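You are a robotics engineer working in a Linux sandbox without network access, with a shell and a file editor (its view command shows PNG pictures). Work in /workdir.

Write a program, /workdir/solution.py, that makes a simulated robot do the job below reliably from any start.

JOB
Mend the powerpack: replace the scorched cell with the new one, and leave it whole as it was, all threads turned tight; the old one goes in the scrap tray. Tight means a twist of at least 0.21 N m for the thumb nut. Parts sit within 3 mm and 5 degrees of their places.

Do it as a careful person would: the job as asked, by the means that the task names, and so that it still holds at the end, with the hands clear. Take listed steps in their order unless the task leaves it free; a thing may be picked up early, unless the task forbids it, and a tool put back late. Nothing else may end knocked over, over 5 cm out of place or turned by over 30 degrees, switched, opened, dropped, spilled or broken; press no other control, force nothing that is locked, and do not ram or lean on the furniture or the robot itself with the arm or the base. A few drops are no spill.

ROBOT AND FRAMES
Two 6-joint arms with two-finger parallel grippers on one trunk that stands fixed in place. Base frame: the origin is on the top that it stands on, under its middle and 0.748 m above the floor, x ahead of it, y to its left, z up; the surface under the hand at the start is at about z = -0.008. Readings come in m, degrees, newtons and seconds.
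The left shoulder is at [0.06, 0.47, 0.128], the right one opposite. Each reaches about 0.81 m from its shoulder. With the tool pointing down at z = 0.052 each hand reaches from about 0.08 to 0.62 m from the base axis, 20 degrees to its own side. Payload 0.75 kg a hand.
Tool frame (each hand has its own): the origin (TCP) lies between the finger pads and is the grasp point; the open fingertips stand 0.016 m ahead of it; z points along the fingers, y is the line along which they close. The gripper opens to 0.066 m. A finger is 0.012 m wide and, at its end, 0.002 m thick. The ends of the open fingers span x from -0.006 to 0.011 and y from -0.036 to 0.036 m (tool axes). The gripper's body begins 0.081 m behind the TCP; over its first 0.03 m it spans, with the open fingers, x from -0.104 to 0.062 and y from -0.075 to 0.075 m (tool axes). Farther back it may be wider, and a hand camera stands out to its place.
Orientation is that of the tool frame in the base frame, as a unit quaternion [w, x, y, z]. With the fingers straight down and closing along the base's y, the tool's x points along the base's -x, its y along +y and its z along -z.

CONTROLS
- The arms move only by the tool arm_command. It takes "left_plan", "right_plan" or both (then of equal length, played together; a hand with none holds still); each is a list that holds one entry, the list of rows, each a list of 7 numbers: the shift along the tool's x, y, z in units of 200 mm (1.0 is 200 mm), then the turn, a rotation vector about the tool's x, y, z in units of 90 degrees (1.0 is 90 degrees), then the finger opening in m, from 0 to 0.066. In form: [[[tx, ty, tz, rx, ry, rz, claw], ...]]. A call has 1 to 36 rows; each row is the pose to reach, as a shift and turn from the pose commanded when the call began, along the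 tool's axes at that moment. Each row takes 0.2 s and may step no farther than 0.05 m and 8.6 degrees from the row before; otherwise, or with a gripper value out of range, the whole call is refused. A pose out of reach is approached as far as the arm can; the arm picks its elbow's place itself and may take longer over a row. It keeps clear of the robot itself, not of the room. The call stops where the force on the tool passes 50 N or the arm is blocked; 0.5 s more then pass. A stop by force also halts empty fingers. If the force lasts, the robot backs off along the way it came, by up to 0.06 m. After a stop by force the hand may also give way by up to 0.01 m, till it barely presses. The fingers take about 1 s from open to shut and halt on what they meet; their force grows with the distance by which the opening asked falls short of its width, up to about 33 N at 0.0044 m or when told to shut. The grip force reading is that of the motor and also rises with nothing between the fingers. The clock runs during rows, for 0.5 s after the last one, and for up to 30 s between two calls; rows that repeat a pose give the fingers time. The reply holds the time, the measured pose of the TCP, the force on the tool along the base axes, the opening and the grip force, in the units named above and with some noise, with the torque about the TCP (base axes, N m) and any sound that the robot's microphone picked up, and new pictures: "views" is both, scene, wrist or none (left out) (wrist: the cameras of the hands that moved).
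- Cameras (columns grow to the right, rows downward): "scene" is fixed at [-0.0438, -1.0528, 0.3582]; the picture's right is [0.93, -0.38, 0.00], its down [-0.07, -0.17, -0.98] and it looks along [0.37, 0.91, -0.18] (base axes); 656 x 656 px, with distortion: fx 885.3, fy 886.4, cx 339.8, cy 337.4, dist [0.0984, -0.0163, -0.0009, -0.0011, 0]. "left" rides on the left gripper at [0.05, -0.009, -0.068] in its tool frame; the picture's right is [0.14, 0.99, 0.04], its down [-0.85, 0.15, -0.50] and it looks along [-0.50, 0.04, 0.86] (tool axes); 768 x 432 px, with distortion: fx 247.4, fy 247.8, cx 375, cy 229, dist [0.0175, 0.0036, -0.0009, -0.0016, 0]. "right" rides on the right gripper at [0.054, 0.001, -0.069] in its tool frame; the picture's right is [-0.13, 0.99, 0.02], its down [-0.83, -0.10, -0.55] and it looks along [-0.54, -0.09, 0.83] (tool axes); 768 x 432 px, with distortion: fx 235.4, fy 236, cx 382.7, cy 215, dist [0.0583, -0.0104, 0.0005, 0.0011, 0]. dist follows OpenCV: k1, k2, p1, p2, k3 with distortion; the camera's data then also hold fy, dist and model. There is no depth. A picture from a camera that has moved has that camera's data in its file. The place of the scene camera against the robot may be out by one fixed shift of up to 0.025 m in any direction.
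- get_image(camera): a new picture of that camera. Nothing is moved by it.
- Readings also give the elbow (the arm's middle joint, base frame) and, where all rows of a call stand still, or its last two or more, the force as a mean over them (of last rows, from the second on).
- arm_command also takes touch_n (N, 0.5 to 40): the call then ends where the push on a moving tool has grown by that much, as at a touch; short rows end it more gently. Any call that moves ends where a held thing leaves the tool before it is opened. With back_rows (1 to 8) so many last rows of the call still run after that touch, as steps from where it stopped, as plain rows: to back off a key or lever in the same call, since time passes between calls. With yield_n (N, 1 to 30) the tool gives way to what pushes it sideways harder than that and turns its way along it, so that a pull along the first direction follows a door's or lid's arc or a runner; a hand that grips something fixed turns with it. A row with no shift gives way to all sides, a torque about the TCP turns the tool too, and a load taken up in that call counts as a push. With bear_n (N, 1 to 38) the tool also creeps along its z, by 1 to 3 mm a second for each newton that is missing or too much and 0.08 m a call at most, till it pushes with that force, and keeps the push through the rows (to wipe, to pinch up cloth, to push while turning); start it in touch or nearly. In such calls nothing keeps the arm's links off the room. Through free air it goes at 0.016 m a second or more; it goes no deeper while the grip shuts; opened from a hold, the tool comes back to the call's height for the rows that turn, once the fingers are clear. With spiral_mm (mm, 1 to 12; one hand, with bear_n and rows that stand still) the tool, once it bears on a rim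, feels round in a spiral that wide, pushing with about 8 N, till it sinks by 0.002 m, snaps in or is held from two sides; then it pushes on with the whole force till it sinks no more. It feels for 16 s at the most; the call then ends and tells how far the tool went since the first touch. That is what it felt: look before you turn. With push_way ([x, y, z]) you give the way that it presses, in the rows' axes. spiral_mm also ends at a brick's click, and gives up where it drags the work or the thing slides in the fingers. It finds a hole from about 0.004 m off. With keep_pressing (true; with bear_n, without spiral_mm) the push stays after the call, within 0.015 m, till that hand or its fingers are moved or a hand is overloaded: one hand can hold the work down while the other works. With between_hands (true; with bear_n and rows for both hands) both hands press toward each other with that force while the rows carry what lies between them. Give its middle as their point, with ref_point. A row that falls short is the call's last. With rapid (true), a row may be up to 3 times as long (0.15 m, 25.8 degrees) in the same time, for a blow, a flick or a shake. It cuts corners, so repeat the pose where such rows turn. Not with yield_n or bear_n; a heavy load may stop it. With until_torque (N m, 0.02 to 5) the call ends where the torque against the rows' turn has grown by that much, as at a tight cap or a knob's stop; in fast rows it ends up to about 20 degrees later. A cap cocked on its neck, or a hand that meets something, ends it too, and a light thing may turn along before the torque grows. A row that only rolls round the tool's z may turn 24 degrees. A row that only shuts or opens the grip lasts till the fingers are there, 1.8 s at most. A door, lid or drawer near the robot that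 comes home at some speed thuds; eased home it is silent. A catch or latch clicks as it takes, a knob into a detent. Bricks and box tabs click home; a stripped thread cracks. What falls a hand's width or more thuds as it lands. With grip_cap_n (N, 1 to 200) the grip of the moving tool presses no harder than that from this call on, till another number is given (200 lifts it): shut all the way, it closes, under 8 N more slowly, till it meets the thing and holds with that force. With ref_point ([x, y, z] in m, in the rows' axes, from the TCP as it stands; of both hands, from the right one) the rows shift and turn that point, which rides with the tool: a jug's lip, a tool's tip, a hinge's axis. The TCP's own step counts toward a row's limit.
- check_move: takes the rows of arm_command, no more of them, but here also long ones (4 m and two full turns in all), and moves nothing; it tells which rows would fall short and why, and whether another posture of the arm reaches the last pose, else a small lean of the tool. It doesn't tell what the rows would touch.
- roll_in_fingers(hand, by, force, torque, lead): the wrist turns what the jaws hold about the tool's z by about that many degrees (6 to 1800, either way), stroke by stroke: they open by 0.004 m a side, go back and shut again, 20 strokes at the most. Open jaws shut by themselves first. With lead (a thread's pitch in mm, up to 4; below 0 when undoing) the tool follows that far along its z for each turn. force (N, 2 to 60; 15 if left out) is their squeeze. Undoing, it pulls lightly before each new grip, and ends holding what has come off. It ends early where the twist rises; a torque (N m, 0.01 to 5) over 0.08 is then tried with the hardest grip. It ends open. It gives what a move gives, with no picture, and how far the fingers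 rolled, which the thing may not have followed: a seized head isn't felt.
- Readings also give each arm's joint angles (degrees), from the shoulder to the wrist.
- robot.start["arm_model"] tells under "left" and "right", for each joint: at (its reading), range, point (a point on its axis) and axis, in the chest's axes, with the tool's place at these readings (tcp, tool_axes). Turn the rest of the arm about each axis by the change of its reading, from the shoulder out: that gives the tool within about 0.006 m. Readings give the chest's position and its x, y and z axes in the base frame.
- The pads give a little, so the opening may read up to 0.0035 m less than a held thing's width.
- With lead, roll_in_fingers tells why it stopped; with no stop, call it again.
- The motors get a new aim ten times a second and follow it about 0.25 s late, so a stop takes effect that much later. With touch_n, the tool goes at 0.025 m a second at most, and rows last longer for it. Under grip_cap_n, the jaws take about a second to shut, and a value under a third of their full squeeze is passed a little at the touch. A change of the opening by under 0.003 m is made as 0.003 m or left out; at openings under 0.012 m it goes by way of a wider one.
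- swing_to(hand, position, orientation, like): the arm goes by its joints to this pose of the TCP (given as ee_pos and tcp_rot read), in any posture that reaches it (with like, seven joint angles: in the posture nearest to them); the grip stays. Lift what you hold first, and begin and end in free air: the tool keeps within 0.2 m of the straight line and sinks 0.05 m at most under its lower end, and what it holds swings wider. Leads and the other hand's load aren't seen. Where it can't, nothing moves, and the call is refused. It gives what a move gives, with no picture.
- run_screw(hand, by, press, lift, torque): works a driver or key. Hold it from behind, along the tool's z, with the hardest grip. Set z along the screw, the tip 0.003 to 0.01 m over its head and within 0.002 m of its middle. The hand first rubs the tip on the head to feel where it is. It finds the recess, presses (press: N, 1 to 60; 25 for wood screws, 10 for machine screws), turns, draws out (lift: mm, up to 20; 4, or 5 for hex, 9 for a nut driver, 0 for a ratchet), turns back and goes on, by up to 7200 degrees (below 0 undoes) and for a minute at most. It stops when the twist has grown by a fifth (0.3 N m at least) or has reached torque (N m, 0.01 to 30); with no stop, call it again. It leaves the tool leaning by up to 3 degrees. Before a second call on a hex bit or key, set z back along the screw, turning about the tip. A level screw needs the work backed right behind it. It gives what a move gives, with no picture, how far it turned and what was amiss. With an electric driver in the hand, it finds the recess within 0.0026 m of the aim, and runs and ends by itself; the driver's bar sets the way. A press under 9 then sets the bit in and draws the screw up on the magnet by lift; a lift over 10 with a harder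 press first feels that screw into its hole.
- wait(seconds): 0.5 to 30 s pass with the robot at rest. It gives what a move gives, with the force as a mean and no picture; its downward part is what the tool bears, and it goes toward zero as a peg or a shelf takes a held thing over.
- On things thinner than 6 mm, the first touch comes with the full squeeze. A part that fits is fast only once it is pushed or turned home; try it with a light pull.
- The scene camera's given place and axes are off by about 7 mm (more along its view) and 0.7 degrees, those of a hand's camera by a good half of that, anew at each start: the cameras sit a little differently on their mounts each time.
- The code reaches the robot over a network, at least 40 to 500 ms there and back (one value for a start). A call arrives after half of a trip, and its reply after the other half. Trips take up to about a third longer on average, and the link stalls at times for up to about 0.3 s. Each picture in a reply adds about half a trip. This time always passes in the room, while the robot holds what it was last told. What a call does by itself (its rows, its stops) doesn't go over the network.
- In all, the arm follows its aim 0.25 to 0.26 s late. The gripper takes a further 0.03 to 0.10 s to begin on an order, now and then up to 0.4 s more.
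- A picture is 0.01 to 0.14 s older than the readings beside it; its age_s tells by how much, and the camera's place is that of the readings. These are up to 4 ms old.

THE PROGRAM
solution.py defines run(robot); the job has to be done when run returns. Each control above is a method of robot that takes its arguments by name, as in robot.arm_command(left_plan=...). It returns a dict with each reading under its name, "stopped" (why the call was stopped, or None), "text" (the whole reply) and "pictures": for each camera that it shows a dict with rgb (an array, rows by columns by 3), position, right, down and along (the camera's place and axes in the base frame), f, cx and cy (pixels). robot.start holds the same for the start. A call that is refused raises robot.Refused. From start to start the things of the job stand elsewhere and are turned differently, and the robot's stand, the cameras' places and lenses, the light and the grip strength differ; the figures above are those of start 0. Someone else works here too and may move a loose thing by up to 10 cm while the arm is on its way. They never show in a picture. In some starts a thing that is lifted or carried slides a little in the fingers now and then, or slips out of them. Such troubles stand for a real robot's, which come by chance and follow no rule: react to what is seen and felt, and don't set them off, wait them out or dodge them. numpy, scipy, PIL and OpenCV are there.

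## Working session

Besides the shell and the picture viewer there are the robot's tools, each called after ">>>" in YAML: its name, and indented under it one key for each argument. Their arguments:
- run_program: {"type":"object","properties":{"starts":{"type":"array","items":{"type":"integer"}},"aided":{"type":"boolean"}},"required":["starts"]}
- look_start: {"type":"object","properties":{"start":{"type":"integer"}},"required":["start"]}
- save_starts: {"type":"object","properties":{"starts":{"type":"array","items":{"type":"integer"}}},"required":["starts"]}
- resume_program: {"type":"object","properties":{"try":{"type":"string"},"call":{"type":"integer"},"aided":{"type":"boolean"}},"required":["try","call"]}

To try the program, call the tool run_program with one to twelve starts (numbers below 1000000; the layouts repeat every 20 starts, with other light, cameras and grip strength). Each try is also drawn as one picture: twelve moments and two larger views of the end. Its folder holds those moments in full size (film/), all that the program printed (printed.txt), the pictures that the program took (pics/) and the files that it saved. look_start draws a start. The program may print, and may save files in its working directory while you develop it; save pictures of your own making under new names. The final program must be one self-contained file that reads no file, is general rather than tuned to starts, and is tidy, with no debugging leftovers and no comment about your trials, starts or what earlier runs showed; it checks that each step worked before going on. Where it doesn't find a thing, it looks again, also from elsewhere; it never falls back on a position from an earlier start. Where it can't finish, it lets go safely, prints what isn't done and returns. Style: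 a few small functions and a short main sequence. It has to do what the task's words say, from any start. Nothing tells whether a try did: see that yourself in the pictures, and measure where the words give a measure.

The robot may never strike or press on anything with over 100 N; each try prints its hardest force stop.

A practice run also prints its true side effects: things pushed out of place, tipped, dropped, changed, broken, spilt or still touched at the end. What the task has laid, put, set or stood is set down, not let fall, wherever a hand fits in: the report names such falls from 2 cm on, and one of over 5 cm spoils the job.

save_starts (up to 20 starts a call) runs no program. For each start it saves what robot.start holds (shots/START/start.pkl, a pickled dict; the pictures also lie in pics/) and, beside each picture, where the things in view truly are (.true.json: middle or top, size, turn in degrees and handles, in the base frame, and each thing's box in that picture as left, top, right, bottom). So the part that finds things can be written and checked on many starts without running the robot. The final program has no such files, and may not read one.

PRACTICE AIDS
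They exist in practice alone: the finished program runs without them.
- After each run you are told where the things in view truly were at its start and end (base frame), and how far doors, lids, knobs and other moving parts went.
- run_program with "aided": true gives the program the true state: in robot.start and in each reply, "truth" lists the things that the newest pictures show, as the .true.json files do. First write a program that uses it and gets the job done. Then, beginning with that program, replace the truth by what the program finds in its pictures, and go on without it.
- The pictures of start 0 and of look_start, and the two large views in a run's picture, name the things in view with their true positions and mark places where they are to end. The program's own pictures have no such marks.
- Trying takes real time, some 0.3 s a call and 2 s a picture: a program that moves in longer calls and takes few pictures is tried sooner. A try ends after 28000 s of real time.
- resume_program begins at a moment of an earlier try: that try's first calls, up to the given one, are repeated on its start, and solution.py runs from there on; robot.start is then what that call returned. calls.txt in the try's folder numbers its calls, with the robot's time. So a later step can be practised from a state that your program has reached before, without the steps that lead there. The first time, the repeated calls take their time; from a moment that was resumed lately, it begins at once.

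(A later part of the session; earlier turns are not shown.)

```bash
cd /workdir; cat src/30_vision.py
```

```text
# ---------------------------------------------------------------- vision

STANDING = np.array([20 * MM, 20 * MM, 3 * MM, 0.5 * DEG, 0.5 * DEG, 20 * DEG])
UNCALIBRATED = np.repeat([20 * MM, 6 * DEG], 3)
TUMBLED = np.repeat([20 * MM, 20 * DEG], 3)

COLOURS = {  # hue and its spread in degrees, least saturation, range of brightness against the table
    "hood": (18, 25, 0.35, 0.2, 9), "tray": (0, 30, 0.35, 0.3, 9),
    "bar": (355, 25, 0.3, 0.3, 9), "pad": (52, 25, 0.3, 0.3, 9), "board": (222, 30, 0.4, 0.3, 9),
    "cell": (155, 35, 0.25, 0.15, 1.2), "old cell": (20, 40, 0.12, 0, 0.8), "handle": (0, 180, 0, 0, 0.6),
    "base": (0, 180, 0, 0, 0.7), "nut": (0, 180, 0, 0.7, 9),
}


class View:
    """One picture with its camera's pose, the table's colour in it and the bodies that block its sight."""

    def __init__(self, picture, T=None):
        self.picture, self.T, self.table, self.blinds, self.masks = picture, T, None, [], {}
        self.rgb = cv2.GaussianBlur(picture["rgb"].astype(np.float32), (0, 0), 0.7)
        self.dist = np.array(picture.get("dist", np.zeros(5)), float)
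        self.focal = np.array([picture["f"], picture.get("fy", picture["f"])])
        self.centre = np.array([picture["cx"], picture["cy"]])

    @property
    def eye(self):
        return self.T[:3, 3]

    def project(self, points):
        seen = (points - self.eye) @ self.T[:3, :3]
        depth = np.maximum(seen[..., 2], 1e-4)
        x, y = seen[..., 0] / depth, seen[..., 1] / depth
        k1, k2, p1, p2, _ = self.dist
        r = np.minimum(x * x + y * y, 3.5)
        grow = 1 + k1 * r + k2 * r * r + 2 * np.clip(p1 * y + p2 * x, -0.1, 0.1)
        return np.stack([x * grow + p2 * r, y * grow + p1 * r], -1) * self.focal + self.centre

    def read(self, image, points):
        return sample(image, self.project(points)[None])[0]

    def shows(self, points, bodies=()):
        pixels = self.project(points)
        shown = ((pixels > 4) & (pixels < np.array(self.rgb.shape[1::-1]) - 5)).all(-1)
        for body in self.blinds + list(bodies):
            shown[shown] = ~body.hides(self.eye, points[shown])
        return shown

    def edges_near(self, body, others, reach):
        """The body's edge points in sight, their normals, and the places and strengths of edges along these."""
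        points, ways = body.outline(self.eye, 3 / self.focal[0])
        shown = self.shows(body.world(points), [body, *others])
        points, ways = points[shown], ways[shown]
        pixels = self.project(body.world(points))
        tangent = unit(self.project(body.world(points + 1e-4 * ways)) - pixels)
        normal = tangent[:, ::-1] * (1, -1)
        steps = np.arange(-reach - 2, reach + 3.0)
        grid = pixels[:, None] + steps[:, None] * normal[:, None]
        profile = sum(sample(self.rgb, grid + k * tangent[:, None]) for k in (-1.5, 0, 1.5)) / 3
        slope = norm(profile[:, 2:] - profile[:, :-2], axis=2)
        contrast = norm(np.log((profile[:, 3:-1] + 30) / (profile[:, 1:-3] + 30)), axis=2)
        a, b, c = slope[:, :-2], slope[:, 1:-1], slope[:, 2:]
        peak = (b > a) & (b >= c)
        offsets = steps[2:-2] + np.where(peak, (a - c) / np.minimum(a - 2 * b + c, -1e-6) / 2, 0)
        return points, normal, (pixels * normal).sum(1)[:, None] + offsets, peak * np.clip(5 * contrast - 0.2, 0, 1)

    def pulls(self, body, spread, points, normal, places, strengths):
        """A row for each edge point: how it moves with the body's pose, its miss and its weight."""
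        nudged = body.world(points) + 1e-5 * np.r_[np.zeros((1, 3)), body.T[:3, :3].T][:, None]
        across = (self.project(nudged) * normal).sum(-1)
        slopes, misses = (across[1:] - across[0]).T / 1e-5, places - across[0][:, None]
        weights = strengths * np.exp(-(misses / spread) ** 2 / 2)
        best = np.arange(len(points)), weights.argmax(1)
        return np.c_[np.c_[slopes, np.cross(points * body.size, slopes), misses[best]] / (2 * spread), weights[best]]

    @cached_property
    def bare(self):
        """The mask of the bare table top."""
        tint = np.log((cv2.GaussianBlur(self.rgb, (0, 0), 0.8) + 5) / (self.table + 5))
        alike = (tint.std(2) < 0.045) & (tint.mean(2) > -0.8)
        return cv2.morphologyEx(alike.astype(np.float32), cv2.MORPH_OPEN, np.ones((5, 5)))

    def coloured(self, kind):
        if kind not in self.masks:
            hue, spread, saturation, darkest, brightest = COLOURS[kind]
            hsv = cv2.cvtColor(self.rgb, cv2.COLOR_RGB2HSV)
            brightness = np.cbrt(((self.rgb + 5) / (self.table + 5)).prod(2))
            mask = ((np.abs(wrap(hsv[..., 0] - hue, 360)) <= spread) & (hsv[..., 1] >= saturation)
                    & (brightness > darkest) & (brightness < brightest))
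            self.masks[kind] = np.pad((mask * (1 - self.bare))[1:-1, 1:-1], 1)
        return self.masks[kind]

    def colour_share(self, body, others=()):
        """How much of the body shows its colours; a body that is mostly hidden gets little."""
        shares = []
        for kind, points in body.patches():
            shown = self.shows(body.world(points), others)
            hits = self.read(self.coloured(kind), body.world(points))
            shares.append(hits[shown].sum() / max(shown.sum(), len(shown) / 2))
        return np.mean(shares)

    def probes(self, body):
        """Groups of the body's points, each with the mask on which it should lie."""
        groups = [(self.coloured(kind), points) for kind, points in body.patches()]
        groups += [(1 - self.bare, body.filling()),
                   ((1 - groups[0][0] + 2 * self.bare) / 3, body.filling((5, 2, 2), 6 * MM))]
        return [(cv2.GaussianBlur(mask, (0, 0), 2) + 0.02, points) for mask, points in groups]


def fit(views, body, others, slack):
    """Draw the body's edges onto the pictures'; returns the share of them that found support."""
    first, prior = body.T, np.diag(slack ** -2.0)
    for reach in (9, 5, 3, 2):
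        edges = [view.edges_near(body, others, reach) for view in views]
        for spread in reach * np.array([0.6, 0.5, 0.4, 0.35]):
            pulls = np.vstack([view.pulls(body, spread, *near) for view, near in zip(views, edges)])
            sums = pulls[:, :6].T @ (pulls[:, :7] * pulls[:, 7:])
            step = np.linalg.solve(sums[:, :6] + prior, sums[:, 6] - prior @ twist(inv(first) @ body.T))
            body.T = body.T @ pose(step[:3], step[3:])
    return pulls[:, 7].sum() / (len(pulls) + 4 * len(views)) * (len(pulls) >= 10)


def match(views, body, guesses, others, slack, by_colour=False):
    """Fit from each guess and move the body to the best outcome. Returns its score, 0 if none will do."""
    outcomes = [(0.0, body.T)]
    for k, guess in enumerate(guesses):
        body.T = guess
        edges = fit(views, body, others, slack) + 0.02 * (k == 0)
        if edges > body.support:
            colours = max(view.colour_share(body, others) for view in views) if by_colour else 1
            outcomes.append((edges * colours ** 0.3 * (colours > 0.25), body.T))
    score, body.T = max(outcomes, key=lambda outcome: outcome[0])
    return score


def search(views, body, others, radius, slack):
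    """The likeliest poses near the body's last place: trial poses climb onto its colours."""
    centre, tumbled = body.filling().mean(0), slack is TUMBLED
    probes = {view: view.probes(body) for view in views}

    def score(trials):
        turns = Rotation.from_euler("xyz", trials[:, 3:]).inv().as_matrix() * body.size
        return sum(np.prod([sample(mask, view.project((points - centre) @ turns + trials[:, None, :3])).mean(1)
                            for mask, points in probes[view]], axis=0) for view in views)

    span = np.arange(-radius, radius, 0.01)
    heights = np.arange(0, 0.13, 0.018) if tumbled else np.linspace(-0.7, 0.7, 3) * slack[2]
    seeds = lattice(span, span, heights) + body.middle
    seeds = seeds[sum(view.shows(seeds) * view.read(probes[view][0][0], seeds) for view in views) > 0.4 * len(views)]
    trials = np.c_[CHANCE.choice(np.r_[seeds, [body.middle]], 1600), CHANCE.uniform(0, 7, (1600, 3)) * (tumbled, 0, 1)]
    trials = trials[np.argsort(-score(trials))[:400]]
    scores, strides = score(trials), (0.015, 0.015, 0.01 * tumbled, 0.5 * tumbled, 0.15 * tumbled, 0.4)
    for share in np.geomspace(1, 0.05, 40):
        tried = trials + CHANCE.normal(size=trials.shape) * strides * share
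        new = score(tried)
        trials[new > scores], scores = tried[new > scores], np.maximum(new, scores)
    found = []
    while len(found) < 3 and scores.max() > 0.02:
        best = trials[scores.argmax()]
        scores[norm(trials[:, :3] - best[:3], axis=1) < 0.025] = 0
        if all(other.distance(best[:3]) > MM for other in others):
            found.append(pose(best[:3], Rotation.from_euler("xyz", best[3:]).as_rotvec()) @ pose(-centre * body.size))
    return found


def find(views, body, others=(), radius=0.15, slack=STANDING, hints=()):
    """Seek the body at its last place and round it; returns the score."""
    last, places = body.T, search(views, body, others, radius, slack)
    if slack is TUMBLED:
        guesses = [guess for T in places for guess in body.tumbles(T)]
    else:
        guesses = [guess for T in places for guess in around(T)]
    score = match(views, body, [*around(last), *hints, *guesses], others, slack, True)
    body.T = body.T @ flat(yaw=np.pi * (body.T[:3, 0] @ last[:3, 0] < 0))
    return score


def sample(image, pixels):
    if not pixels.size:
        return np.zeros(pixels.shape[:2] + image.shape[2:])
    pixels = np.clip(pixels, -9, 9999).astype(np.float32)
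    return cv2.remap(image, pixels[..., 0], pixels[..., 1], cv2.INTER_LINEAR, borderMode=cv2.BORDER_REPLICATE)


def camera_pose(picture):
    axes = np.array([picture["right"], picture["down"], picture["along"]], float).T
    return pose(picture["position"], Rotation.from_matrix(axes).as_rotvec())


def around(T, spread=4 * MM):
    """The pose and four neighbours of it, as first guesses."""
    return [T] + [T @ flat(x * spread, y * spread) for x, y in product(ENDS, ENDS)]
```

```bash
cd /workdir; cat src/40_arm.py src/45_calib.py
```

```text
# ---------------------------------------------------------------- arms

JOINTS = [0, 1, 3, 4, 5, 6]
SHOULDER, ROLL = np.eye(6)[[1, 5]]
REACH = 0.585
PRESS = 1.35 * DEG
STIFFNESS = 200.0  # of the shoulder and the elbow, in N m a radian
SHAKE = np.array([0.7, 0.0, -1.2, 1.2, 1.5, 1.4]) * DEG


class Arm:
    """One arm: its kinematics, its calibration and its motions, in true poses."""

    def __init__(self, robot, side, lean):
        self.robot, self.side, self.lean, start = robot, side, lean, robot.start
        model, chest = start["arm_model"][side], np.array(start["chest position"])
        self.zero = np.radians(model["at"])[JOINTS]
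        self.limits = np.radians(model["range"])[JOINTS]
        self.limits[4, 0] = 8 * DEG  # the wrist cannot pass through its stretched pose
        self.points = np.array(model["point"])[JOINTS] + chest
        self.axes = unit(np.array(model["axis"])[JOINTS])
        self.tool = pose(model["tcp"] + chest, Rotation.from_matrix(np.array(model["tool_axes"]).T).as_rotvec())
        self.points[5], self.axes[5] = self.tool[:3, 3], self.tool[:3, 2] * np.sign(self.axes[5] @ self.tool[:3, 2])
        self.shoulder = self.points[1]
        self.inward = -np.sign(self.shoulder[1])
        self.errors, self.table_colour = np.zeros(15), None
        self.mount = inv(self.read_pose(start)) @ camera_pose(start["pictures"][side])
        self.claw, self.load, self.grip = OPEN, None, None
        self.note(start)
        self.aim = self.q

    def forward(self, q):
        """The tool's pose as the motors read it, and its Jacobian."""
        T, axes, points = np.eye(4), [], []
        for axis, point, angle in zip(self.axes, self.points, q - self.zero):
            axes.append(T[:3, :3] @ axis)
            points.append(carry(T, point))
            hinge = pose(turn=axis * angle)
            hinge[:3, 3] = point - hinge[:3, :3] @ point
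            T = T @ hinge
        T = T @ self.tool
        return T, np.c_[np.cross(axes, T[:3, 3] - points), axes].T

    def true(self, q):
        return pose(self.errors[6:9]) @ self.forward(q + self.errors[:6])[0]

    def camera(self, q):
        return self.true(q) @ pose(self.errors[9:12], self.errors[12:15]) @ self.mount

    def bearing(self, place):
        return np.arctan2(place[1] - self.shoulder[1], place[0] - self.shoulder[0])

    def out(self, turn, radius, z):
        """The place at that radius from the shoulder, turned from ahead toward the other arm."""
        return np.r_[self.shoulder[:2] + radius * np.array([np.cos(turn), self.inward * np.sin(turn)]), z]

    def wrist(self, T):
        """The way from the shoulder to the wrist."""
        return carry(T, (0, 0, -0.2)) - self.shoulder

    def within(self, T, z, radius=REACH):
        """The pose at that height, with the wrist drawn in to the radius, or as the arm's length demands."""
        T = flat(z=z - T[2, 3]) @ T
        wrist = self.wrist(T)
        span = np.clip(norm(wrist[:2]), 0.2, min(radius, np.sqrt(REACH ** 2 - wrist[2] ** 2)))
        return flat(*(unit(wrist[:2]) * span - wrist[:2])) @ T

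    def joints(self, T, margin=2 * DEG):
        """The joint readings that put the hand truly at T, or None."""
        goal, bearing = pose(-self.errors[6:9]) @ T, self.bearing(T[:3, 3])
        roll = wrap(bearing - np.arctan2(-T[0, 1], T[1, 1]))
        q = np.array([self.inward * bearing, 0.3, 1.2, 0, 1.5, self.inward * roll])
        for _ in range(16):
            now, jacobian = self.forward(q)
            miss = gap_between(now, goal)
            if np.abs(miss).max() < 1e-5:
                q -= self.errors[:6]
                return q if (np.abs(q - self.limits.mean(1)) < np.ptp(self.limits, axis=1) / 2 - margin).all() else None
            step = np.linalg.solve(jacobian.T @ jacobian + 1e-7 * np.eye(6), jacobian.T @ miss)
            q += step * min(1, 0.6 / np.abs(step).max())
        return None

    def solve(self, T):
        q = self.joints(T)
        if q is None:
            raise Trouble(f"the {self.side} hand cannot reach {T[:3, 3].round(3)}")
        return q

    def read_pose(self, reply):
        w, x, y, z = reply[self.side + "_tcp_rot"]
        return pose(reply[self.side + "_ee_pos"], Rotation.from_quat([x, y, z, w]).as_rotvec())

    def note(self, reply):
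        """Take in the readings; the tool's place sharpens the coarse joint angles."""
        q = np.radians(reply[self.side + "_joint angles"])[JOINTS]
        now, jacobian = self.forward(q)
        trust = np.repeat([10.0, 1.2], 3)
        self.q = q + np.linalg.lstsq(np.r_[jacobian * trust[:, None], np.eye(6)],
                                     np.r_[gap_between(now, self.read_pose(reply)) * trust, np.zeros(6)], rcond=None)[0]
        self.reply, self.gap = reply, reply[self.side + "_finger_gap"]

    @property
    def hand(self):
        return self.true(self.q)

    def play(self, aims, claws=None, **options):
        """Command the joint aims, one a row."""
        claws = np.clip(claws or [self.claw] * len(aims), 0, OPEN).tolist()
        self.claw = claws[-1]
        for first in range(0, len(aims), 36):
            batch, origin = aims[first:first + 36], inv(self.forward(self.aim)[0])
            steps = [twist(origin @ self.forward(q)[0]) / np.repeat([0.2, np.pi / 2], 3) for q in batch]
            plan = [[step.tolist() + [claw] for step, claw in zip(steps, claws[first:])]]
            self.note(self.robot.arm_command(**{self.side + "_plan": plan}, **options))
            self.aim = batch[-1]
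            why = self.reply["stopped"] or "out of reach" * ("out of reach" in self.reply["text"])
            if why:
                self.anchor()
                raise Stopped(why)

    def anchor(self):
        """Command the present pose in absolute terms, since rows only give steps."""
        self.aim, T = self.q, self.forward(self.q)[0]
        x, y, z, w = Rotation.from_matrix(T[:3, :3]).as_quat().tolist()
        self.note(self.robot.swing_to(hand=self.side, position=T[:3, 3].tolist(), orientation=[w, x, y, z]))

    def set_claw(self, opening):
        self.play([self.poised()] * 3, [self.claw, opening, opening])

    def lead(self, q, ways=0.0):
        """How far the aims lie off joints that move these ways, by their sag and their friction."""
        radius = norm(self.forward(q)[0][:2, 3] - self.shoulder[:2])
        return np.radians(np.array([0, 0.33 - 3.5 * radius, -0.5, 0.06, 0.1, 0])
                          + np.array([0.13, 0.3 + 1.65 * radius, 0.5, 0.15, 0.25, 0.1]) * ways)

    def poised(self):
        """The aim that leaves every joint in the middle of its friction."""
        return self.q + self.lead(self.q)

    def steady(self, bear=0.0):
        """The present aim, but for the shoulder: it bears down by a share of its friction."""
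        return self.aim + SHOULDER * (self.q + self.lead(self.q, bear) - self.aim)

    def rests(self):
        """Whether something bears the hand up."""
        return self.aim[1] - self.steady(1)[1] > 0.75 * DEG

    def follow(self, path, pace=0.03):
        """Go along joint waypoints, easing in and out; pace is about the metres a row."""
        path = np.vstack([np.linspace(a, b, 8) for a, b in zip([self.q, *path], path)])
        steps = np.array([self.forward(a)[1] @ (b - a) for a, b in zip(path, path[1:])])
        marks = np.r_[0, np.cumsum(np.maximum(norm(steps[:, :3], axis=1), 0.32 * norm(steps[:, 3:], axis=1)) + 1e-9)]
        speeds = []
        while sum(speeds) < marks[-1]:
            speeds.insert(len(speeds) // 2, min(pace, 0.003 * (len(speeds) + 1)))
        along = np.cumsum(speeds) / sum(speeds) * marks[-1]
        lead, last, aims = np.clip(self.aim - self.q, self.lead(self.q, -1), self.lead(self.q, 1)), self.q, []
        for q in np.array([np.interp(along, marks, column) for column in path.T]).T:
            lead = lead + (self.lead(q, np.sign(q - last)) - lead) * np.minimum(0.6, np.abs(q - last) / (0.4 * DEG))
            aims.append(q + lead)
            last = q
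        self.play(aims + aims[-1:])

    def slide(self, T):
        """Go slowly and in a straight line."""
        count = int(norm(self.hand[:3, 3] - T[:3, 3]) / 0.02) + 1
        self.follow([self.solve(between(self.hand, T, k / count)) for k in range(1, count + 1)], 0.008)

    def look(self):
        view = View(self.robot.get_image(camera=self.side)["pictures"][self.side])
        view.q, view.gap = self.q, self.gap
        if self.load:
            self.load.T = self.hand @ self.grip
        return self.place(view)

    def place(self, view):
        """Give the view its pose by the present calibration."""
        view.T, view.table = self.camera(view.q), self.table_colour
        view.blinds = [Body("fingers", self.true(view.q), pieces=fingers(view.gap)[0])]
        return view

    def hover(self, goal, height):
        """The goal's joints with only the shoulder raised."""
        return self.solve(goal) - SHOULDER * height / norm(goal[:2, 3] - self.shoulder[:2])

    def landing(self, goal, point):
        """The joints at which the shoulder alone brings the hand's point to its goal's height."""
        q = self.q.copy()
        for _ in range(3):
            now = carry(self.true(q), point)
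            q[1] += (now[2] - carry(goal, point)[2]) / norm(now[:2] - self.shoulder[:2])
        return q

    def settle(self, goal, point=(0, 0, 0), tolerance=0.5 * MM, tries=6):
        """Shake the sticky joints into place, so that lowering the shoulder alone leads to the goal."""
        target, lead, middle = self.solve(goal), self.lead(self.q), self.poised()
        for attempt in range(tries):
            q = self.landing(goal, point)
            now, jacobian = self.true(q), self.forward(q + self.errors[:6])[1]
            jacobian[:3] += np.cross(jacobian[3:].T, now[:3, :3] @ point).T
            miss = gap_between(now @ pose(point), goal @ pose(point))
            if norm(miss[3:5]) > 0.9 * DEG and attempt < tries - 3 or norm(miss[:2]) > 3 * MM:
                wanted, moving = target, SHAKE != 0
            else:
                wanted = q + np.r_[0, 0, 0, np.linalg.solve(jacobian[[0, 1, 5], 3:], miss[[0, 1, 5]])]
                moving = np.abs(wanted - q) * (0, 0, 0, 0.2, 0.2, 0.1) > tolerance
            if not moving.any():
                return
            middle = np.where(moving, wanted + lead, middle)
            self.play([middle + moving * SHAKE * (-1) ** k * (1 - k / 9) for k in range(10)])
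            lead += moving * 0.3 * (wanted - self.q)

    def dip(self, goal, point=(0, 0, 0), press=-0.5 * DEG):
        """Lower the shoulder alone to the goal's height, or till the hand rests; press is an angle beyond."""
        start = self.steady()
        end = self.steady(1) + self.landing(goal, point) - self.q + press * SHOULDER
        for _ in range(4):
            self.play([*np.linspace(start, end, int(abs(end[1] - start[1]) / (0.4 * DEG)) + 2), end])
            missing = self.landing(goal, point) - self.q
            if missing[1] < 0.1 * DEG or self.rests():
                return
            start, end = end, end + missing

    def wiggle(self):
        """Circle and twist the hand a little with the wrist."""
        t = np.arange(36)
        shifts = np.array([5 * MM * np.cos(t), 5 * MM * np.sin(t), 2.5 * DEG * np.sin(0.62 * t)])
        turns = np.linalg.solve(self.forward(self.q)[1][[0, 1, 5], 3:], shifts * np.minimum(t, 35 - t).clip(0, 10) / 10)
        self.play(self.aim + np.pad(turns.T, ((0, 0), (3, 0))))


# ---------------------------------------------------------------- calibration

DOUBTS = np.r_[np.array([2, 1, 1.5, 3, 3, 3]) * DEG, np.array([3, 3, 3, 1.2, 0.5, 0.5]) * MM, [0.3 * DEG] * 3,
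               0.1, 0.1, 0.01, 0.5, 0.05]


def place_camera(arm, views):
    """Place the camera on the hand by the outline of the fingers in its pictures."""
    shifts = []
    for view in views:
        bare, outcomes = View(view.picture, arm.mount), []
        for guess in around(np.eye(4), 3 * MM):
            tips = Body("fingers", guess, pieces=fingers(view.gap)[1])
            outcomes.append((fit([bare], tips, (), np.repeat([2.5 * MM, 0.25 * DEG], 3)), *twist(tips.T)))
        shifts.append(max(outcomes)[1:])
    arm.mount = inv(pose(*np.median(shifts, axis=0).reshape(2, 3))) @ arm.mount


def table_colour(views):
    """The colour of the table top, which is bluish."""
    ground = lattice(np.arange(0.2, 0.44, 0.01), np.arange(-0.55, 0.55, 0.01), [0])
    colours = np.vstack([view.read(view.rgb, ground)[view.shows(ground)] for view in views])
    blueness = (colours[:, 2] + 5) / (colours[:, 0] + 5)
    return np.median(colours[blueness > np.quantile(blueness, 0.25)], axis=0)


def adjust(arm, pack, sightings, measure):
    """Choose the arm's errors so that its sightings agree; with measure, the pack's place and size too."""
    first, middle = level(pack.T, 0), flat(z=0.1)
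    doubts = DOUBTS[:20 if measure else 15]

    def misses(x):
        arm.errors, found = x[:15], [x / doubts]
        if measure:
            pack.T, pack.size = first @ flat(*x[15:19]), 1 + x[19]
        for q, seen in sightings:
            seen = flat(*seen[:3, 3] * (pack.size - 1)) @ seen @ middle
            noise = np.repeat([0.5 * MM, 0.25 * DEG], 3) * max(norm(seen[:3, 3]) / 0.25, 1) ** 2
            found.append(twist(inv(pack.T @ middle) @ arm.camera(q) @ seen) / noise)
        return np.concatenate(found)

    left = misses(least_squares(misses, 0 * doubts, x_scale=doubts, loss="soft_l1", f_scale=2).x)
    return norm(left[len(doubts):].reshape(-1, 6), axis=1)


def calibrate(arm, pack, views, measure, afresh=False):
    """Calibrate the arm on those views that show the pack, leaving out the ones that disagree."""
    found = []
    for view in map(arm.place, views):
        ghost = copy(pack)
        if afresh:
            score = find([view], ghost, (), 0.35, UNCALIBRATED)
        else:
            score = match([view], ghost, around(pack.T), (), UNCALIBRATED)
        found += [(score, view, ghost.T)] * bool(score)
    if afresh and measure and found:
        pack.T = max(found, key=lambda outcome: outcome[0])[2]
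    sightings = []
    for _, view, T in found:
        seen = inv(view.T) @ T @ flat(yaw=np.pi * (T[:3, 0] @ pack.T[:3, 0] < 0))
        sightings.append((view.q, flat(*seen[:3, 3] * (1 / pack.size - 1)) @ seen))
    while len(sightings) >= 2:
        misses = adjust(arm, pack, sightings, measure)
        if misses.max() < 6:
            return
        del sightings[misses.argmax()]
    raise Trouble(f"the {arm.side} camera does not see the pack")
```

```bash
cd /workdir; cat src/50_bench.py src/55_survey.py
```

```text
# ---------------------------------------------------------------- the bench

ROOM = 0.022
VOXEL = 0.01
AXES = np.arange(-0.15, 0.8, VOXEL), np.arange(-0.63, 0.631, VOXEL), np.arange(0, 0.5, VOXEL)
HAND = MM * np.vstack([lattice(*map(np.linspace, *box)) for box in (  # corners and counts of points
    ((-25, -75, -110), (25, 75, -77), (4, 10, 2)), ((-35, -35, -220), (35, 35, -140), (2, 2, 3)),
    ((-104, -22, -145), (-45, 22, -95), (4, 3, 2)), ((40, -15, -80), (62, 15, -56), (2, 2, 2)),
    ((-20, -60, -55), (26, 60, -36), (3, 7, 2)), ((-12, -38, -15), (16, 38, -15), (2, 5, 1)),
    ((-3, -24, 0), (11, 24, 15), (2, 3, 2)))])
HOLDS = {  # the height at which a thing is pinched, its width there, the opening, its symmetry, the play along it
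    "bar": (8.5, 36, 52, 1, 65), "pad": (10, 36, 52, 1, 65), "board": (5.5, 40, 56, 1, 65),
    "hood": (83, 56, 70, 1, 40), "handle": (23, 24, 42, 1, 46), "pack": (130, 24, 46, 1, 0),
    "nut": (10.5, 27, 36, 8, 0), "cell": (52, 18, 40, 18, 0), "old cell": (52, 18, 40, 18, 0),
}


def roomiest(options, room, enough=ROOM):
    """The first of the options that has room enough, or else the one with the most."""
    most, choice = 2 * MM, None
    for option in options:
        gap = room(option)
        if gap >= enough:
            return option
        if gap > most:
            most, choice = gap, option
    if choice is None:
        raise Trouble("there is no room for the hand")
    return choice


def least(gaps):
    """The least of the gaps, not looking past the first that is shut."""
    smallest = np.inf
    for gap in gaps:
        smallest = min(smallest, gap)
        if gap < 2 * MM:
            break
    return smallest


def hold_on(part, lean=0.0, shift=0.0, turn=0.0):
    """The hand's pose in the frame of the part that it holds."""
    pinch = down((shift, 0, HOLDS[part.kind][0] * part.size * MM), turn, lean)
    return pinch @ flat((-1 if part.kind == "nut" else -3) * MM, 0, -8 * MM)


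class Bench:
    """The arms, the known things on the table, and a map of all else that stands there."""

    def __init__(self, robot):
        self.arms = self.left, self.right = Arm(robot, "left", 0), Arm(robot, "right", 25 * DEG)
        self.pack, self.tray, self.new, self.old = Pack(), Body("tray"), Body("cell"), None
        self.things, self.fixtures, self.clutter, self.origin = [], [], None, None

    @property
    def table(self):
        return self.pack.T[2, 3] if self.origin is None else self.origin[2, 3]

    def others(self, *bodies):
        return [thing for thing in self.things if thing not in bodies]

    def carve(self, views):
        """Map the clutter: space is free where two views show bare table through it."""
        feet = [flat(*(arm.shoulder + arm.errors[6:9])[:2]) for arm in self.arms]
        self.fixtures = [Body("mast", pose(self.right.errors[6:9] / 2))] + [Body("arm's foot", T) for T in feet]
        ground = lattice(*AXES[:2], [self.table])
        heights = np.full((len(views), len(ground)), 1.0)
        for (view, height), z in product(zip(views, heights), AXES[2][28::-2]):
            free = view.read(view.bare, ground + (0, 0, z)) > 0.9
            free[free] = view.shows(ground[free] + (0, 0, z), self.things[1:] + self.fixtures[:1])
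            height[free] = z
        heights = np.sort(heights, axis=0)[1]
        for thing in self.things + self.fixtures:
            box = thing.filling((2, 2, 2), 0.025)
            heights[((thing.local(ground) > box[0]) & (thing.local(ground) < box[-1])).all(1)] = 0
        heights = np.pad(heights.reshape(len(AXES[0]), -1)[1:-1, 1:-1], 1, constant_values=1)
        self.clutter = distance_transform_edt(AXES[2] >= heights[..., None], VOXEL) - VOXEL / 2

    def room(self, points, *skip):
        """How near the points come to anything that stands on the table."""
        voxels = (points - (AXES[0][0], AXES[1][0], self.table)) / VOXEL
        return min([map_coordinates(self.clutter, voxels.T, order=1, mode="nearest").min()]
                   + [thing.distance(points) for thing in self.others(*skip) + self.fixtures])

    def floor_room(self, thing, T):
        return self.room(carry(T, thing.filling((10, 3, 2), 0) * thing.size), thing)

    def hand_room(self, arm, T, *skip):
        """The room round the hand at T; it counts as less near the table and the ends of the arm's reach."""
        wrist, points = arm.wrist(T), carry(T, HAND)
        spare = min(ROOM + 1.3 * (REACH - norm(wrist)), norm(wrist[:2]) - 0.17,
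                    points[HAND[:, 2] < -0.03, 2].min() - self.table + ROOM / 2)
        return min(spare, self.room(points, *skip)) if spare > 0 and arm.joints(T, 8 * DEG) is not None else 0

    def access(self, arm, hold, part, T, *skip):
        """The hand's room to hold the part at T, and T turned for it, facing away from the shoulder if it can."""
        count, best = HOLDS[part.kind][3], (0, T)
        options = [T @ flat(yaw=2 * np.pi * k / count) for k in range(count)]
        for option in sorted(options, key=lambda option: (option @ hold)[:2, 0] @ (T[:2, 3] - arm.shoulder[:2])):
            if best[0] < ROOM and abs((option @ hold)[2, 1]) < 0.2:
                gap = self.hand_room(arm, option @ hold, part, *skip)
                best = (gap, option) if gap > best[0] else best
        return best

    def spot(self, part, *users):
        """A free place for the part, well away from the pack, that suits each pair of arm and hold."""
        places = lattice(np.arange(0.04, 0.6, 0.02), np.arange(-0.52, 0.53, 0.015), [self.table],
                         np.radians([0] if HOLDS[part.kind][3] > 1 else range(-150, 31, 30)))
        arms = {arm for arm, _ in users}
        for arm in arms:
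            radii = norm(places[:, :2] - arm.shoulder[:2], axis=1)
            places = places[(radii > 0.24) & (radii < (0.48 if len(arms) == 1 else 0.57 + 0.2 * arm.lean))]
        places = places[np.argsort(0.03 * np.abs(places[:, 3]) - places[:, 1] + 0.1 * np.abs(places[:, 0] - 0.36))]

        def gaps(T):
            yield self.floor_room(part, T)
            yield from (self.access(*user, part, T)[0] for user in users)

        return self.access(*users[0], part, roomiest((flat(*place) for place in places), lambda T: least(gaps(T))))[1]

    def travel(self, arm, goal):
        self.park(*(other for other in self.arms if other is not arm))
        self.swing(arm, goal)

    def swing(self, arm, goal):
        """Rise, swing across at the lowest height that is clear, and come down to the goal."""
        start, points = arm.hand, HAND
        if arm.load:
            points = np.r_[HAND, carry(arm.grip, arm.load.filling((10, 3, 3), 0) * arm.load.size - (0, 0, 0.012))]
        low = max(start[2, 3], goal[2, 3])

        def across(z, radius):
            ends = (start, REACH), (start, radius), (goal, radius), (goal, REACH)
            return [arm.joints(arm.within(T, z, span), 0) for T, span in ends]

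        def room(way):
            path = across(*way)
            if any(q is None for q in path):
                return 0
            path = [q for a, b in zip(path, path[1:]) for q in np.linspace(a, b, int(norm(a - b) / 0.07) + 1)]
            return max(self.room(np.vstack([carry(arm.true(q), points) for q in path]), arm.load), way[0] / 100)

        way = roomiest([(z, radius) for radius in (REACH, 0.36, 0.28) for z in np.arange(low, max(low + MM, 0.35), 0.03)], room)
        up, back = ([arm.solve(arm.within(T, z)) for z in np.arange(T[2, 3], way[0], 0.03)[1:]] for T in (start, goal))
        arm.follow(up + across(*way) + back[::-1] + [arm.solve(goal)])

    def park(self, *arms):
        for arm in arms:
            rest = down(arm.out(0, 0.25, 0.3))
            if norm(gap_between(arm.hand, rest)[:3]) > 0.04:
                self.swing(arm, rest)

    def view(self, arm, point, yaw, height=0.11, lean=0.0):
        """Look at the point from above, facing along yaw, from as near as there is room."""
        arm.claw = 0 if arm.load else OPEN
        T = down(point, yaw, lean) @ flat(height / 4, 0, -height)
        options = (arm.within(flat(*point, turn) @ flat(*-point) @ T, T[2, 3] + rise, norm(arm.wrist(T)[:2]) - draw)
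                   for draw, rise, turn in lattice((0, 0.03, 0.06, 0.1, 0.15), (0, 0.03, 0.06, 0.1), (0, 0.4, -0.4)))
        self.travel(arm, roomiest(options, lambda option: self.hand_room(arm, option)))
        return arm.look()


# ---------------------------------------------------------------- finding things

SWEEP = np.array([(0.32, turn, 90, -12) for turn in (-5, 15, 35, 55, 75)]
                 + [(0.22, 90, 90, 0), (0.32, 75, 30, 15), (0.32, 75, -25, 20), (0.32, 50, 20, 20), (0.32, 30, 0, 0)])
CLOSE_UPS = np.radians([(0, 0), (60, 10), (110, -10), (150, 0), (30, -15), (0, 20), (-40, 15), (-80, -5), (-140, 0)])


def sweep(arm):
    """Pictures from high above the table; each time from slightly different places."""
    views = []
    for radius, turn, facing, lean in SWEEP * (CHANCE.uniform(0.97, 1.08), DEG, DEG, DEG):
        arm.follow([arm.solve(down(arm.out(turn, radius, 0.32), arm.inward * (turn + facing), lean))])
        views.append(arm.look())
    arm.follow([arm.solve(down(arm.out(0, 0.25, 0.3)))])
    place_camera(arm, views)
    arm.table_colour = table_colour(views)
    return views


def discover(bench, body, views):
    """Put the body where most of the views agree that it stands."""
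    found = []
    for view in views:
        body.T = flat(0.3, -0.05, bench.table)
        found.append((find([view], body, bench.things, 0.4), body.T))
    votes = [sum(score for score, other in found if apart(T, other) < 0.02) + own for own, T in found]
    if max(votes) < 1:
        raise Trouble(f"the {body.kind} is not to be seen")
    body.T = level(found[np.argmax(votes)][1], bench.table)
    bench.things.append(body)


def survey(bench):
    """Calibrate both arms on the pack, find the tray and the new cell, and map the rest."""
    left, right, pack = bench.left, bench.right, bench.pack
    for arm in bench.arms:
        arm.anchor()
        arm.follow([arm.solve(T) for T in (arm.within(arm.hand, 0.32, 0.3), down(arm.out(0, 0.25, 0.3)))])
    rights, lefts = sweep(right), sweep(left)
    pack.T, bench.things = flat(0.3, 0.05), [pack]
    for afresh in (True, False):
        calibrate(left, pack, lefts, True, afresh)
    bench.carve(list(map(left.place, lefts)))
    top = pack.world((0, 0, 0.1))
    lefts += [bench.view(left, top, left.bearing(top) + turn, 0.13, lean) for turn, lean in CLOSE_UPS]
    calibrate(left, pack, lefts, True)
    for afresh in (True, False):
        calibrate(right, pack, rights, False, afresh)
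    pack.T = pack.T @ flat(yaw=np.pi * (np.cos(yaw_of(pack.T) - left.bearing(top)) < 0))
    for part in pack.parts + [bench.new]:
        part.size = pack.size
    views = [*map(left.place, lefts), *map(right.place, rights)]
    for body in (bench.tray, bench.new):
        discover(bench, body, views)
    bench.carve(views)
    bench.origin = pack.T


def locate(bench, arm, body):
    """Look at a thing from close by; if it is not at its place, look round for it."""
    for _ in range(3):
        body.T = level(body.T, bench.table)
        last, top = body.T, body.world(body.filling().max(0) * (0, 0, 0.8))
        yaw = arm.bearing(top)
        if body.kind in HOLDS:
            yaw = yaw_of(bench.access(arm, hold_on(body, arm.lean), body, last)[1])
        views = (bench.view(arm, top, yaw + turn, height) for turn, height in ((0, 0.11), (0, 0.2), (2, 0.2), (-2, 0.2)))
        view = next((view for view in views if view.find(body, bench.others(body))), None)
        if view is None:
            break
        body.T = upright(body)
        if apart(body.T, last) < 0.015:
            return view
    raise Trouble(f"the {body.kind} is not to be seen")


def upright(body):
    """The body's pose without the tilt that a fit leaves, its top kept in place."""
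    top = flat(z=body.filling().max(0)[2] * body.size)
    return level(body.T @ top) @ inv(top)


def find_scorched(bench):
    """The one cell of the pack whose sleeve is not green."""
    pack, arm = bench.pack, bench.left
    locate(bench, arm, pack)
    middle = pack.world((0, 0, 0.06))
    for side in ENDS:
        view = bench.view(arm, middle, yaw_of(pack.T) + side * np.pi / 2)
        shares = [view.colour_share(Body("cell", pack.seat(cell), pack.size)) for cell in pack.cells]
        least, next_least = sorted(shares)[:2]
        if least < 0.5 * next_least:
            return pack.cells[np.argmin(shares)]
    raise Trouble("no scorched cell is to be seen")
```

```bash
cd /workdir; cat src/60_skills.py src/70_job.py
```

```text
# ---------------------------------------------------------------- handling

IN_SEAT = np.array([2 * MM, 2 * MM, 1.5 * MM, 0.5 * DEG, 0.5 * DEG, 10 * DEG])
PECKS = MM * np.r_[[(0, 0)], ring(1.5, corners=6), ring(2.8, corners=9)]
STROKE = 315 * DEG
BEARING, TIGHT = 0.18, 0.29  # twists as the wrist reads them, with about 0.05 N m of its own friction
HOLD_DOWN = 22.0


def holds(arm, part):
    return arm.claw == 0 and abs(arm.gap / MM + 1 - HOLDS[part.kind][1] * part.size) < 3.5


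def grasp(bench, arm, part, hold):
    """Come down on the part, after a last look, and shut the fingers on it."""
    last, pack = part.T, copy(bench.pack)
    arm.claw = HOLDS[part.kind][2] * part.size * MM
    bench.travel(arm, arm.true(arm.hover(last @ hold, 0.042)))
    view = arm.look()
    if part in pack.parts:
        pack.stack([other for other in pack.parts if other is not part])
        shifts = lattice([0], [0], (0, 3 * MM, 6 * MM), (0, 0.4))[:6 if part in pack.nuts else 1]
        guesses = [guess for shift in shifts for guess in around(last @ flat(*shift), 1.5 * MM)]
        if not view.match(part, guesses, [pack], IN_SEAT) and part in pack.nuts:
            raise Trouble("the nut is not to be seen on its stud")
    elif not view.find(part, bench.others(part)) or apart(part.T, last) > 0.012:
        raise Trouble(f"the {part.kind} has moved")
    part.T = upright(part)
    if HOLDS[part.kind][3] > 1:
        part.T = flat(*part.T[:3, 3], yaw_of(last) + wrap(yaw_of(part.T) - yaw_of(last), np.pi / 4) * (part in pack.nuts))
    goal = level(part.T, last[2, 3] + 2 * MM if part in bench.pack.parts and part in pack.nuts else None) @ hold
    arm.follow([arm.hover(goal, 0.034)])
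    arm.settle(goal)
    arm.dip(goal)
    if arm.hand[2, 3] > goal[2, 3] + 7 * MM:
        raise Trouble(f"the fingers do not get round the {part.kind}")
    arm.set_claw(0)
    if not holds(arm, part):
        raise Trouble(f"the fingers missed the {part.kind}")


def check_load(arm, *others):
    """Make sure that the load is in the fingers, and see how it sits there; they centre and square it."""
    part = arm.load
    if not holds(arm, part):
        raise Trouble(f"the {part.kind} has slipped out")
    square = pose(turn=np.cross(arm.grip[:3, 1], (0, np.sign(arm.grip[1, 1]), 0))) @ arm.grip
    arm.grip = flat(y=-square[1, 3]) @ square
    view, lengthwise = arm.look(), 0.15 * MM if HOLDS[part.kind][4] else 2 * MM
    view.match(part, [flat(z=-drop * MM) @ part.T for drop in (0, 3, 6)], others,
               np.array([lengthwise, 0.3 * MM, 2 * MM, 0.5 * DEG, 1.5 * DEG, 0.3 * DEG]))
    arm.grip = inv(arm.hand) @ part.T
    return view


def lift(bench, arm):
    """Raise the load slowly, and clear of the studs if it is over the pack."""
    T, pack = arm.hand @ arm.grip, bench.pack
    over = pack.distance(level(T, bench.table)[:3, 3]) < 0.01
    rise = bench.table + (STUD_TOP * pack.size + 20 if over else 40) * MM - T[2, 3]
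    if rise > 0 and over:
        arm.slide(flat(z=rise) @ arm.hand)
    elif rise > 0:
        arm.follow([arm.hover(arm.hand, rise)], 0.008)
    check_load(arm)


def set_down(arm, T, tolerance):
    """Lower the load till it rests, and let go if that is at T's height."""
    goal = T @ inv(arm.grip)
    for depth in np.arange(0, tolerance, 4 * MM):
        arm.dip(flat(z=-depth) @ goal, press=PRESS)
        if arm.rests():
            break
    if not arm.rests() or abs(arm.hand[2, 3] - goal[2, 3]) > tolerance:
        raise Trouble(f"the {arm.load.kind} does not come to rest where it should")
    arm.load.T = level(arm.hand @ arm.grip, T[2, 3])
    let_go(arm)


def let_go(arm):
    part, arm.load = arm.load, None
    arm.set_claw(HOLDS[part.kind][2] * part.size * MM if part else max(arm.gap + 0.011, 0.036))


def lay(bench, arm, T):
    bench.travel(arm, arm.true(arm.hover(T @ inv(arm.grip), 0.04)))
    check_load(arm)
    arm.follow([arm.hover(T @ inv(arm.grip), 0.03)])
    set_down(arm, T, 0.012)


def at_seat(bench, part, way):
    """The part's pose in its seat, turned as the hand faces there: for a nut, ready to turn it that way."""
    T = bench.pack.seat(part)
    bearing = bench.left.bearing(T[:3, 3])
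    roll = -way * 143 * DEG if part.kind == "nut" else wrap(yaw_of(T) + np.pi * (part.home[0] < 0) - bearing)
    return flat(*T[:3, 3], bearing + np.clip(roll, -167 * DEG, 167 * DEG))


def pick_up(bench, arm, hold, part):
    """Pick the part up from the table."""
    part.T = bench.access(arm, hold, part, part.T)[1]
    grasp(bench, arm, part, hold)
    arm.load, arm.grip = part, inv(arm.hand) @ part.T
    lift(bench, arm)


def fetch(bench, arm, part):
    """Take the part from the table; where the arm cannot get at it, it is first moved by any hand and hold."""
    plain = arm, hold_on(part, arm.lean)
    shifts = np.unique(np.linspace(-1, 1, 5) * HOLDS[part.kind][4] * MM)
    ways = [hold_on(part, *way) for way in product(np.radians([25, 0, -25, 45, -45]), shifts, (0, np.pi))]
    ways.sort(key=lambda hold: round(abs(hold[0, 3]) / 0.025))
    for _ in range(3):
        nearer = min(bench.arms, key=lambda other: norm(part.T[:3, 3] - other.shoulder) - 0.15 * (other is arm))
        locate(bench, nearer, part)
        if bench.access(*plain, part, part.T)[0] > ROOM / 3:
            return pick_up(bench, *plain, part)
        helper, hold = roomiest([(other, way) for way in ways for other in bench.arms],
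                                lambda user: bench.access(*user, part, part.T)[0])
        pick_up(bench, helper, hold, part)
        lay(bench, helper, bench.spot(part, (helper, hold), plain))
    raise Trouble(f"the {arm.side} hand cannot get at the {part.kind}")


def grasp_in_seat(bench, part, way):
    locate(bench, bench.left, bench.pack)
    part.T = at_seat(bench, part, way)
    grasp(bench, bench.left, part, hold_on(part))


def take_out(bench, part):
    """Take the part off the pack."""
    arm, pack = bench.left, bench.pack
    grasp_in_seat(bench, part, 1)
    if part in pack.nuts:
        unscrew(arm, part, pack.seat(part))
    pack.stack([other for other in pack.parts if other is not part])
    bench.things.append(part)
    arm.load, arm.grip = part, inv(arm.hand) @ part.T
    lift(bench, arm)


def stroke(arm, nut, turn, height, force=0.0):
    """Turn the nut that far, or as far as the wrist goes, and return the twist.

    The shoulder bears toward the height. The force presses the pack on the table, lest it turn along.
    """
    if np.sign(turn) * arm.aim[5] > STROKE / 2 - 8 * DEG:
        regrip(arm, np.sign(turn))
    if not holds(arm, nut):
        raise Trouble("the nut has left the fingers")
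    start = arm.steady(np.clip((arm.hand[2, 3] - height) / (1.5 * MM), -0.7, 1.6) * (not force))
    turn = np.clip(start[5] + turn, -STROKE / 2, STROKE / 2) - start[5]
    aims = np.linspace(start, start + turn * ROLL, int(abs(turn) / (23 * DEG)) + 2)
    press = -force * arm.forward(arm.q)[1][2] / STIFFNESS
    nut.free += turn
    arm.play([start + press / 2] * bool(force) + [*(aims + press), aims[-1] + press])
    twist = abs(arm.reply[arm.side + "_wrist_torque"][2])
    if force:
        arm.play([aims[-1] + press / 2, aims[-1]])
    return twist


def regrip(arm, way):
    """Open, roll back by whole flats of the nut, and shut again."""
    back = list(np.linspace(arm.steady(), arm.steady() - way * STROKE * ROLL, 15))
    arm.play(back[:1] * 2 + back + back[-1:] * 2, [0, 0] + [arm.gap + 0.01] * 16 + [0])


def unscrew(arm, nut, seat):
    """Turn the gripped nut off its thread, the hand rising with it."""
    top = (seat @ hold_on(nut))[2, 3] + 7.5 * MM * nut.size
    if not any(stroke(arm, nut, 22 * DEG, top, HOLD_DOWN) < BEARING for _ in range(4)):
        raise Trouble("the nut does not come loose")
    for height in np.minimum(arm.hand[2, 3] + 0.9 * MM * np.arange(1, 11), top):
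        stroke(arm, nut, STROKE, height)
    nut.T = flat(*arm.hand[:2, 3], seat[2, 3] + 7.5 * MM * nut.size, yaw_of(arm.hand) + np.pi)


def tighten(arm, nut):
    """Screw the gripped nut down: by whole strokes while it is sure to run free, then feeling the twist."""
    height, twists = arm.hand[2, 3], [0]
    while min(twists[-2:]) < BEARING or np.mean(twists[-2:]) < TIGHT:
        if nut.free < -9 * STROKE or min(twists[-6:]) > BEARING:
            raise Trouble("the nut does not come tight")
        if twists[-1] < BEARING:
            twists.append(stroke(arm, nut, -max(nut.free, 18 * DEG), height))
        else:
            twists.append(stroke(arm, nut, -12 * DEG, height, HOLD_DOWN))
    let_go(arm)


def enter(arm, pack, entry, bores):
    """Bring the load to where its bores meet their guides, and feel round till it sinks in."""
    for shift in PECKS:
        goal, point = flat(*shift) @ entry @ inv(arm.grip), carry(arm.grip, bores.mean(0))
        arm.follow([arm.hover(goal, 0.012)])
        arm.settle(goal, point)
        arm.dip(goal, point, PRESS)
        if len(bores) > 1 and arm.hand[2, 3] > goal[2, 3] - 5 * MM:
            arm.wiggle()
        check_load(arm, pack)
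        if (carry(entry, bores) - carry(arm.load.T, bores))[:, 2].min() > 3.2 * MM:
            return
    raise Trouble(f"the {arm.load.kind} does not slip into place")


def aim_at_seat(bench, part):
    """Hold the load over its seat and return the seat's pose as it is seen from there."""
    arm, pack = bench.left, bench.pack
    over = flat(z=((STUD_TOP - part.home[1]) * pack.size + 28) * MM)
    bench.travel(arm, over @ at_seat(bench, part, -1) @ inv(arm.grip))
    view = check_load(arm)
    if part not in pack.layers:
        if not view.match(pack, around(pack.T, 1.5 * MM), [part], IN_SEAT * (0.25, 0.25, 1, 0.3, 0.3, 0.03)):
            raise Trouble("the pack has moved")
        pack.T = upright(pack)
    return at_seat(bench, part, -1)


def mount(bench, part):
    """Fetch the part and slip it into its seat; a nut is started on its thread."""
    arm, pack = bench.left, bench.pack
    locate(bench, arm, pack)
    fetch(bench, arm, part)
    seat = aim_at_seat(bench, part)
    depth, guide = 96 * (part.kind == "hood"), 27.5 if part.kind == "cell" else STUD_TOP
    bores = np.array([(x, 0, depth) for x in (STUDS if part in pack.layers else [0])]) * MM * pack.size
    entry = flat(z=(guide - depth - part.home[1]) * MM * pack.size) @ seat
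    if part.kind in ("hood", "cell"):
        arm.settle(level(seat, arm.load.T[2, 3] - 5 * MM) @ inv(arm.grip), arm.grip[:3, 3])
        arm.slide(flat(z=0.02) @ entry @ inv(arm.grip))
    enter(arm, pack, entry, bores)
    if part in pack.nuts:
        part.free = 6 * STROKE
        stroke(arm, part, -STROKE, seat[2, 3])
        let_go(arm)
    else:
        arm.slide(flat(z=8 * MM) @ seat @ inv(arm.grip))
        set_down(arm, seat, 4.5 * MM)
    bench.things.remove(part)
    pack.stack(pack.parts + [part])


def free_hand(bench, arm):
    """After a mishap, lay aside what the hand still holds, or see where its load has got to."""
    part, pack = arm.load, bench.pack
    if part and holds(arm, part):
        lift(bench, arm)
        return lay(bench, arm, bench.spot(part, (arm, inv(arm.grip))))
    if arm.claw == 0:
        let_go(arm)
    if part:
        part.T = level(arm.hand @ arm.grip, bench.table)
        if part.home and apart(part.T, pack.seat(part)) < 0.008:
            bench.things.remove(part)
            pack.stack(pack.parts + [part])
        else:
            locate(bench, arm, part)


# ---------------------------------------------------------------- the job

def work_place(bench):
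    """The nearest place for the pack where the left hand has room to work on all of it."""
    arm, pack, ghost = bench.left, bench.pack, copy(bench)
    ghost.pack = copy(pack)
    reaches = [(pack.layers[3], 0, 0.17), (pack.layers[0], 0, 0), *product(pack.cells[::5], [0], (0.15, 0)),
               *product(pack.nuts, [0], [0.06]), *product(pack.nuts, np.linspace(-1, 1, 7), [0])]

    def room(T):
        ghost.pack.T = T
        hands = (flat(z=z) @ at_seat(ghost, part, way) @ hold_on(part) for part, way, z in reaches)
        gap = least(bench.hand_room(arm, hand, pack) for hand in hands)
        return gap and min(gap, *(bench.floor_room(pack, between(pack.T, T, k / 4)) * (2 - k / 4) for k in range(1, 5)))

    shifts = lattice(0.02 * np.arange(-6, 7), 0.02 * np.arange(-4, 10), [0], 15 * DEG * np.arange(-4, 5))
    shifts = shifts[np.argsort(norm(shifts * (1, 1, 1, 0.08), axis=1))]
    return roomiest((flat(x, y) @ pack.T @ flat(yaw=turn) for x, y, _, turn in shifts), room)


def slide_pack(bench, T):
    """Slide the pack along the table by its handle; it is too heavy to be lifted."""
    arm, pack = bench.left, bench.pack
    for _ in range(3):
        locate(bench, arm, pack)
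        if norm(gap_between(pack.T, T) * (1, 1, 0, 0, 0, 0.1)) < 0.014:
            return
        grasp(bench, arm, pack, hold_on(pack))
        arm.slide(level(T, pack.T[2, 3] + 8 * MM) @ inv(pack.T) @ arm.hand)
        arm.dip(T @ hold_on(pack))
        let_go(arm)
        pack.T = level(T, pack.T[2, 3])
    raise Trouble("the pack does not slide to its place")


def bring_pack_into_reach(bench):
    slide_pack(bench, work_place(bench))


def put_pack_back(bench):
    slide_pack(bench, bench.origin)


def take_off(bench, part, *helpers):
    if part in bench.pack.parts:
        place = bench.spot(part, *((arm, hold_on(part, arm.lean)) for arm in (bench.left, *helpers)))
        take_out(bench, part)
        lay(bench, bench.left, place)


def scrap_old_cell(bench):
    def in_tray(arm):
        floor = level(bench.tray.T, bench.table + 3 * MM)
        places = (bench.access(arm, hold_on(old, arm.lean), old, floor @ flat(x), bench.tray) for x in (0, 0.025, -0.025))
        return max(places, key=lambda place: min(place[0], ROOM))

    old = bench.old = bench.old or find_scorched(bench)
    old.kind = "old cell"
    arm = max(bench.arms, key=lambda arm: min(in_tray(arm)[0], ROOM))
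    if arm is bench.left and old in bench.pack.parts:
        take_out(bench, old)
    else:
        take_off(bench, old, arm)
        fetch(bench, arm, old)
    locate(bench, arm, bench.tray)
    lay(bench, arm, in_tray(arm)[1])
    locate(bench, arm, bench.tray)
    if bench.tray.distance(old.world((0, 0, 0.01))):
        raise Trouble("the old cell is not in the tray")


def fit_new_cell(bench):
    bench.new.home = bench.old.home
    put_on(bench, bench.new)


def put_on(bench, part):
    if part not in bench.pack.parts:
        mount(bench, part)
    if part in bench.pack.nuts:
        grasp_in_seat(bench, part, -1)
        tighten(bench.left, part)


def clear_hands(bench):
    bench.park(*bench.arms)


def attempt(bench, step, *parts):
    """Do a step, beginning it anew after a mishap; True once it has worked."""
    for _ in range(5):
        try:
            for arm in bench.arms:
                free_hand(bench, arm)
            step(bench, *parts)
            return True
        except (Trouble, bench.left.robot.Refused) as trouble:
            print(f"{title(step, *parts)}: {trouble}")
    return False


def title(step, *parts):
    return " ".join(step.__name__.split("_") + [part.kind for part in parts])


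def run(robot):
    bench = Bench(robot)
    nuts, layers = bench.pack.nuts, bench.pack.layers
    steps = [(survey,), (bring_pack_into_reach,),
             *[(take_off, part) for part in nuts + layers[::-1]],
             (scrap_old_cell,), (fit_new_cell,),
             *[(put_on, part) for part in layers + nuts[::-1]],
             (put_pack_back,)]
    while steps and attempt(bench, *steps[0]):
        del steps[0]
    attempt(bench, clear_hands)
    if steps:
        print("Not done:", ", ".join(title(*step) for step in steps))
```

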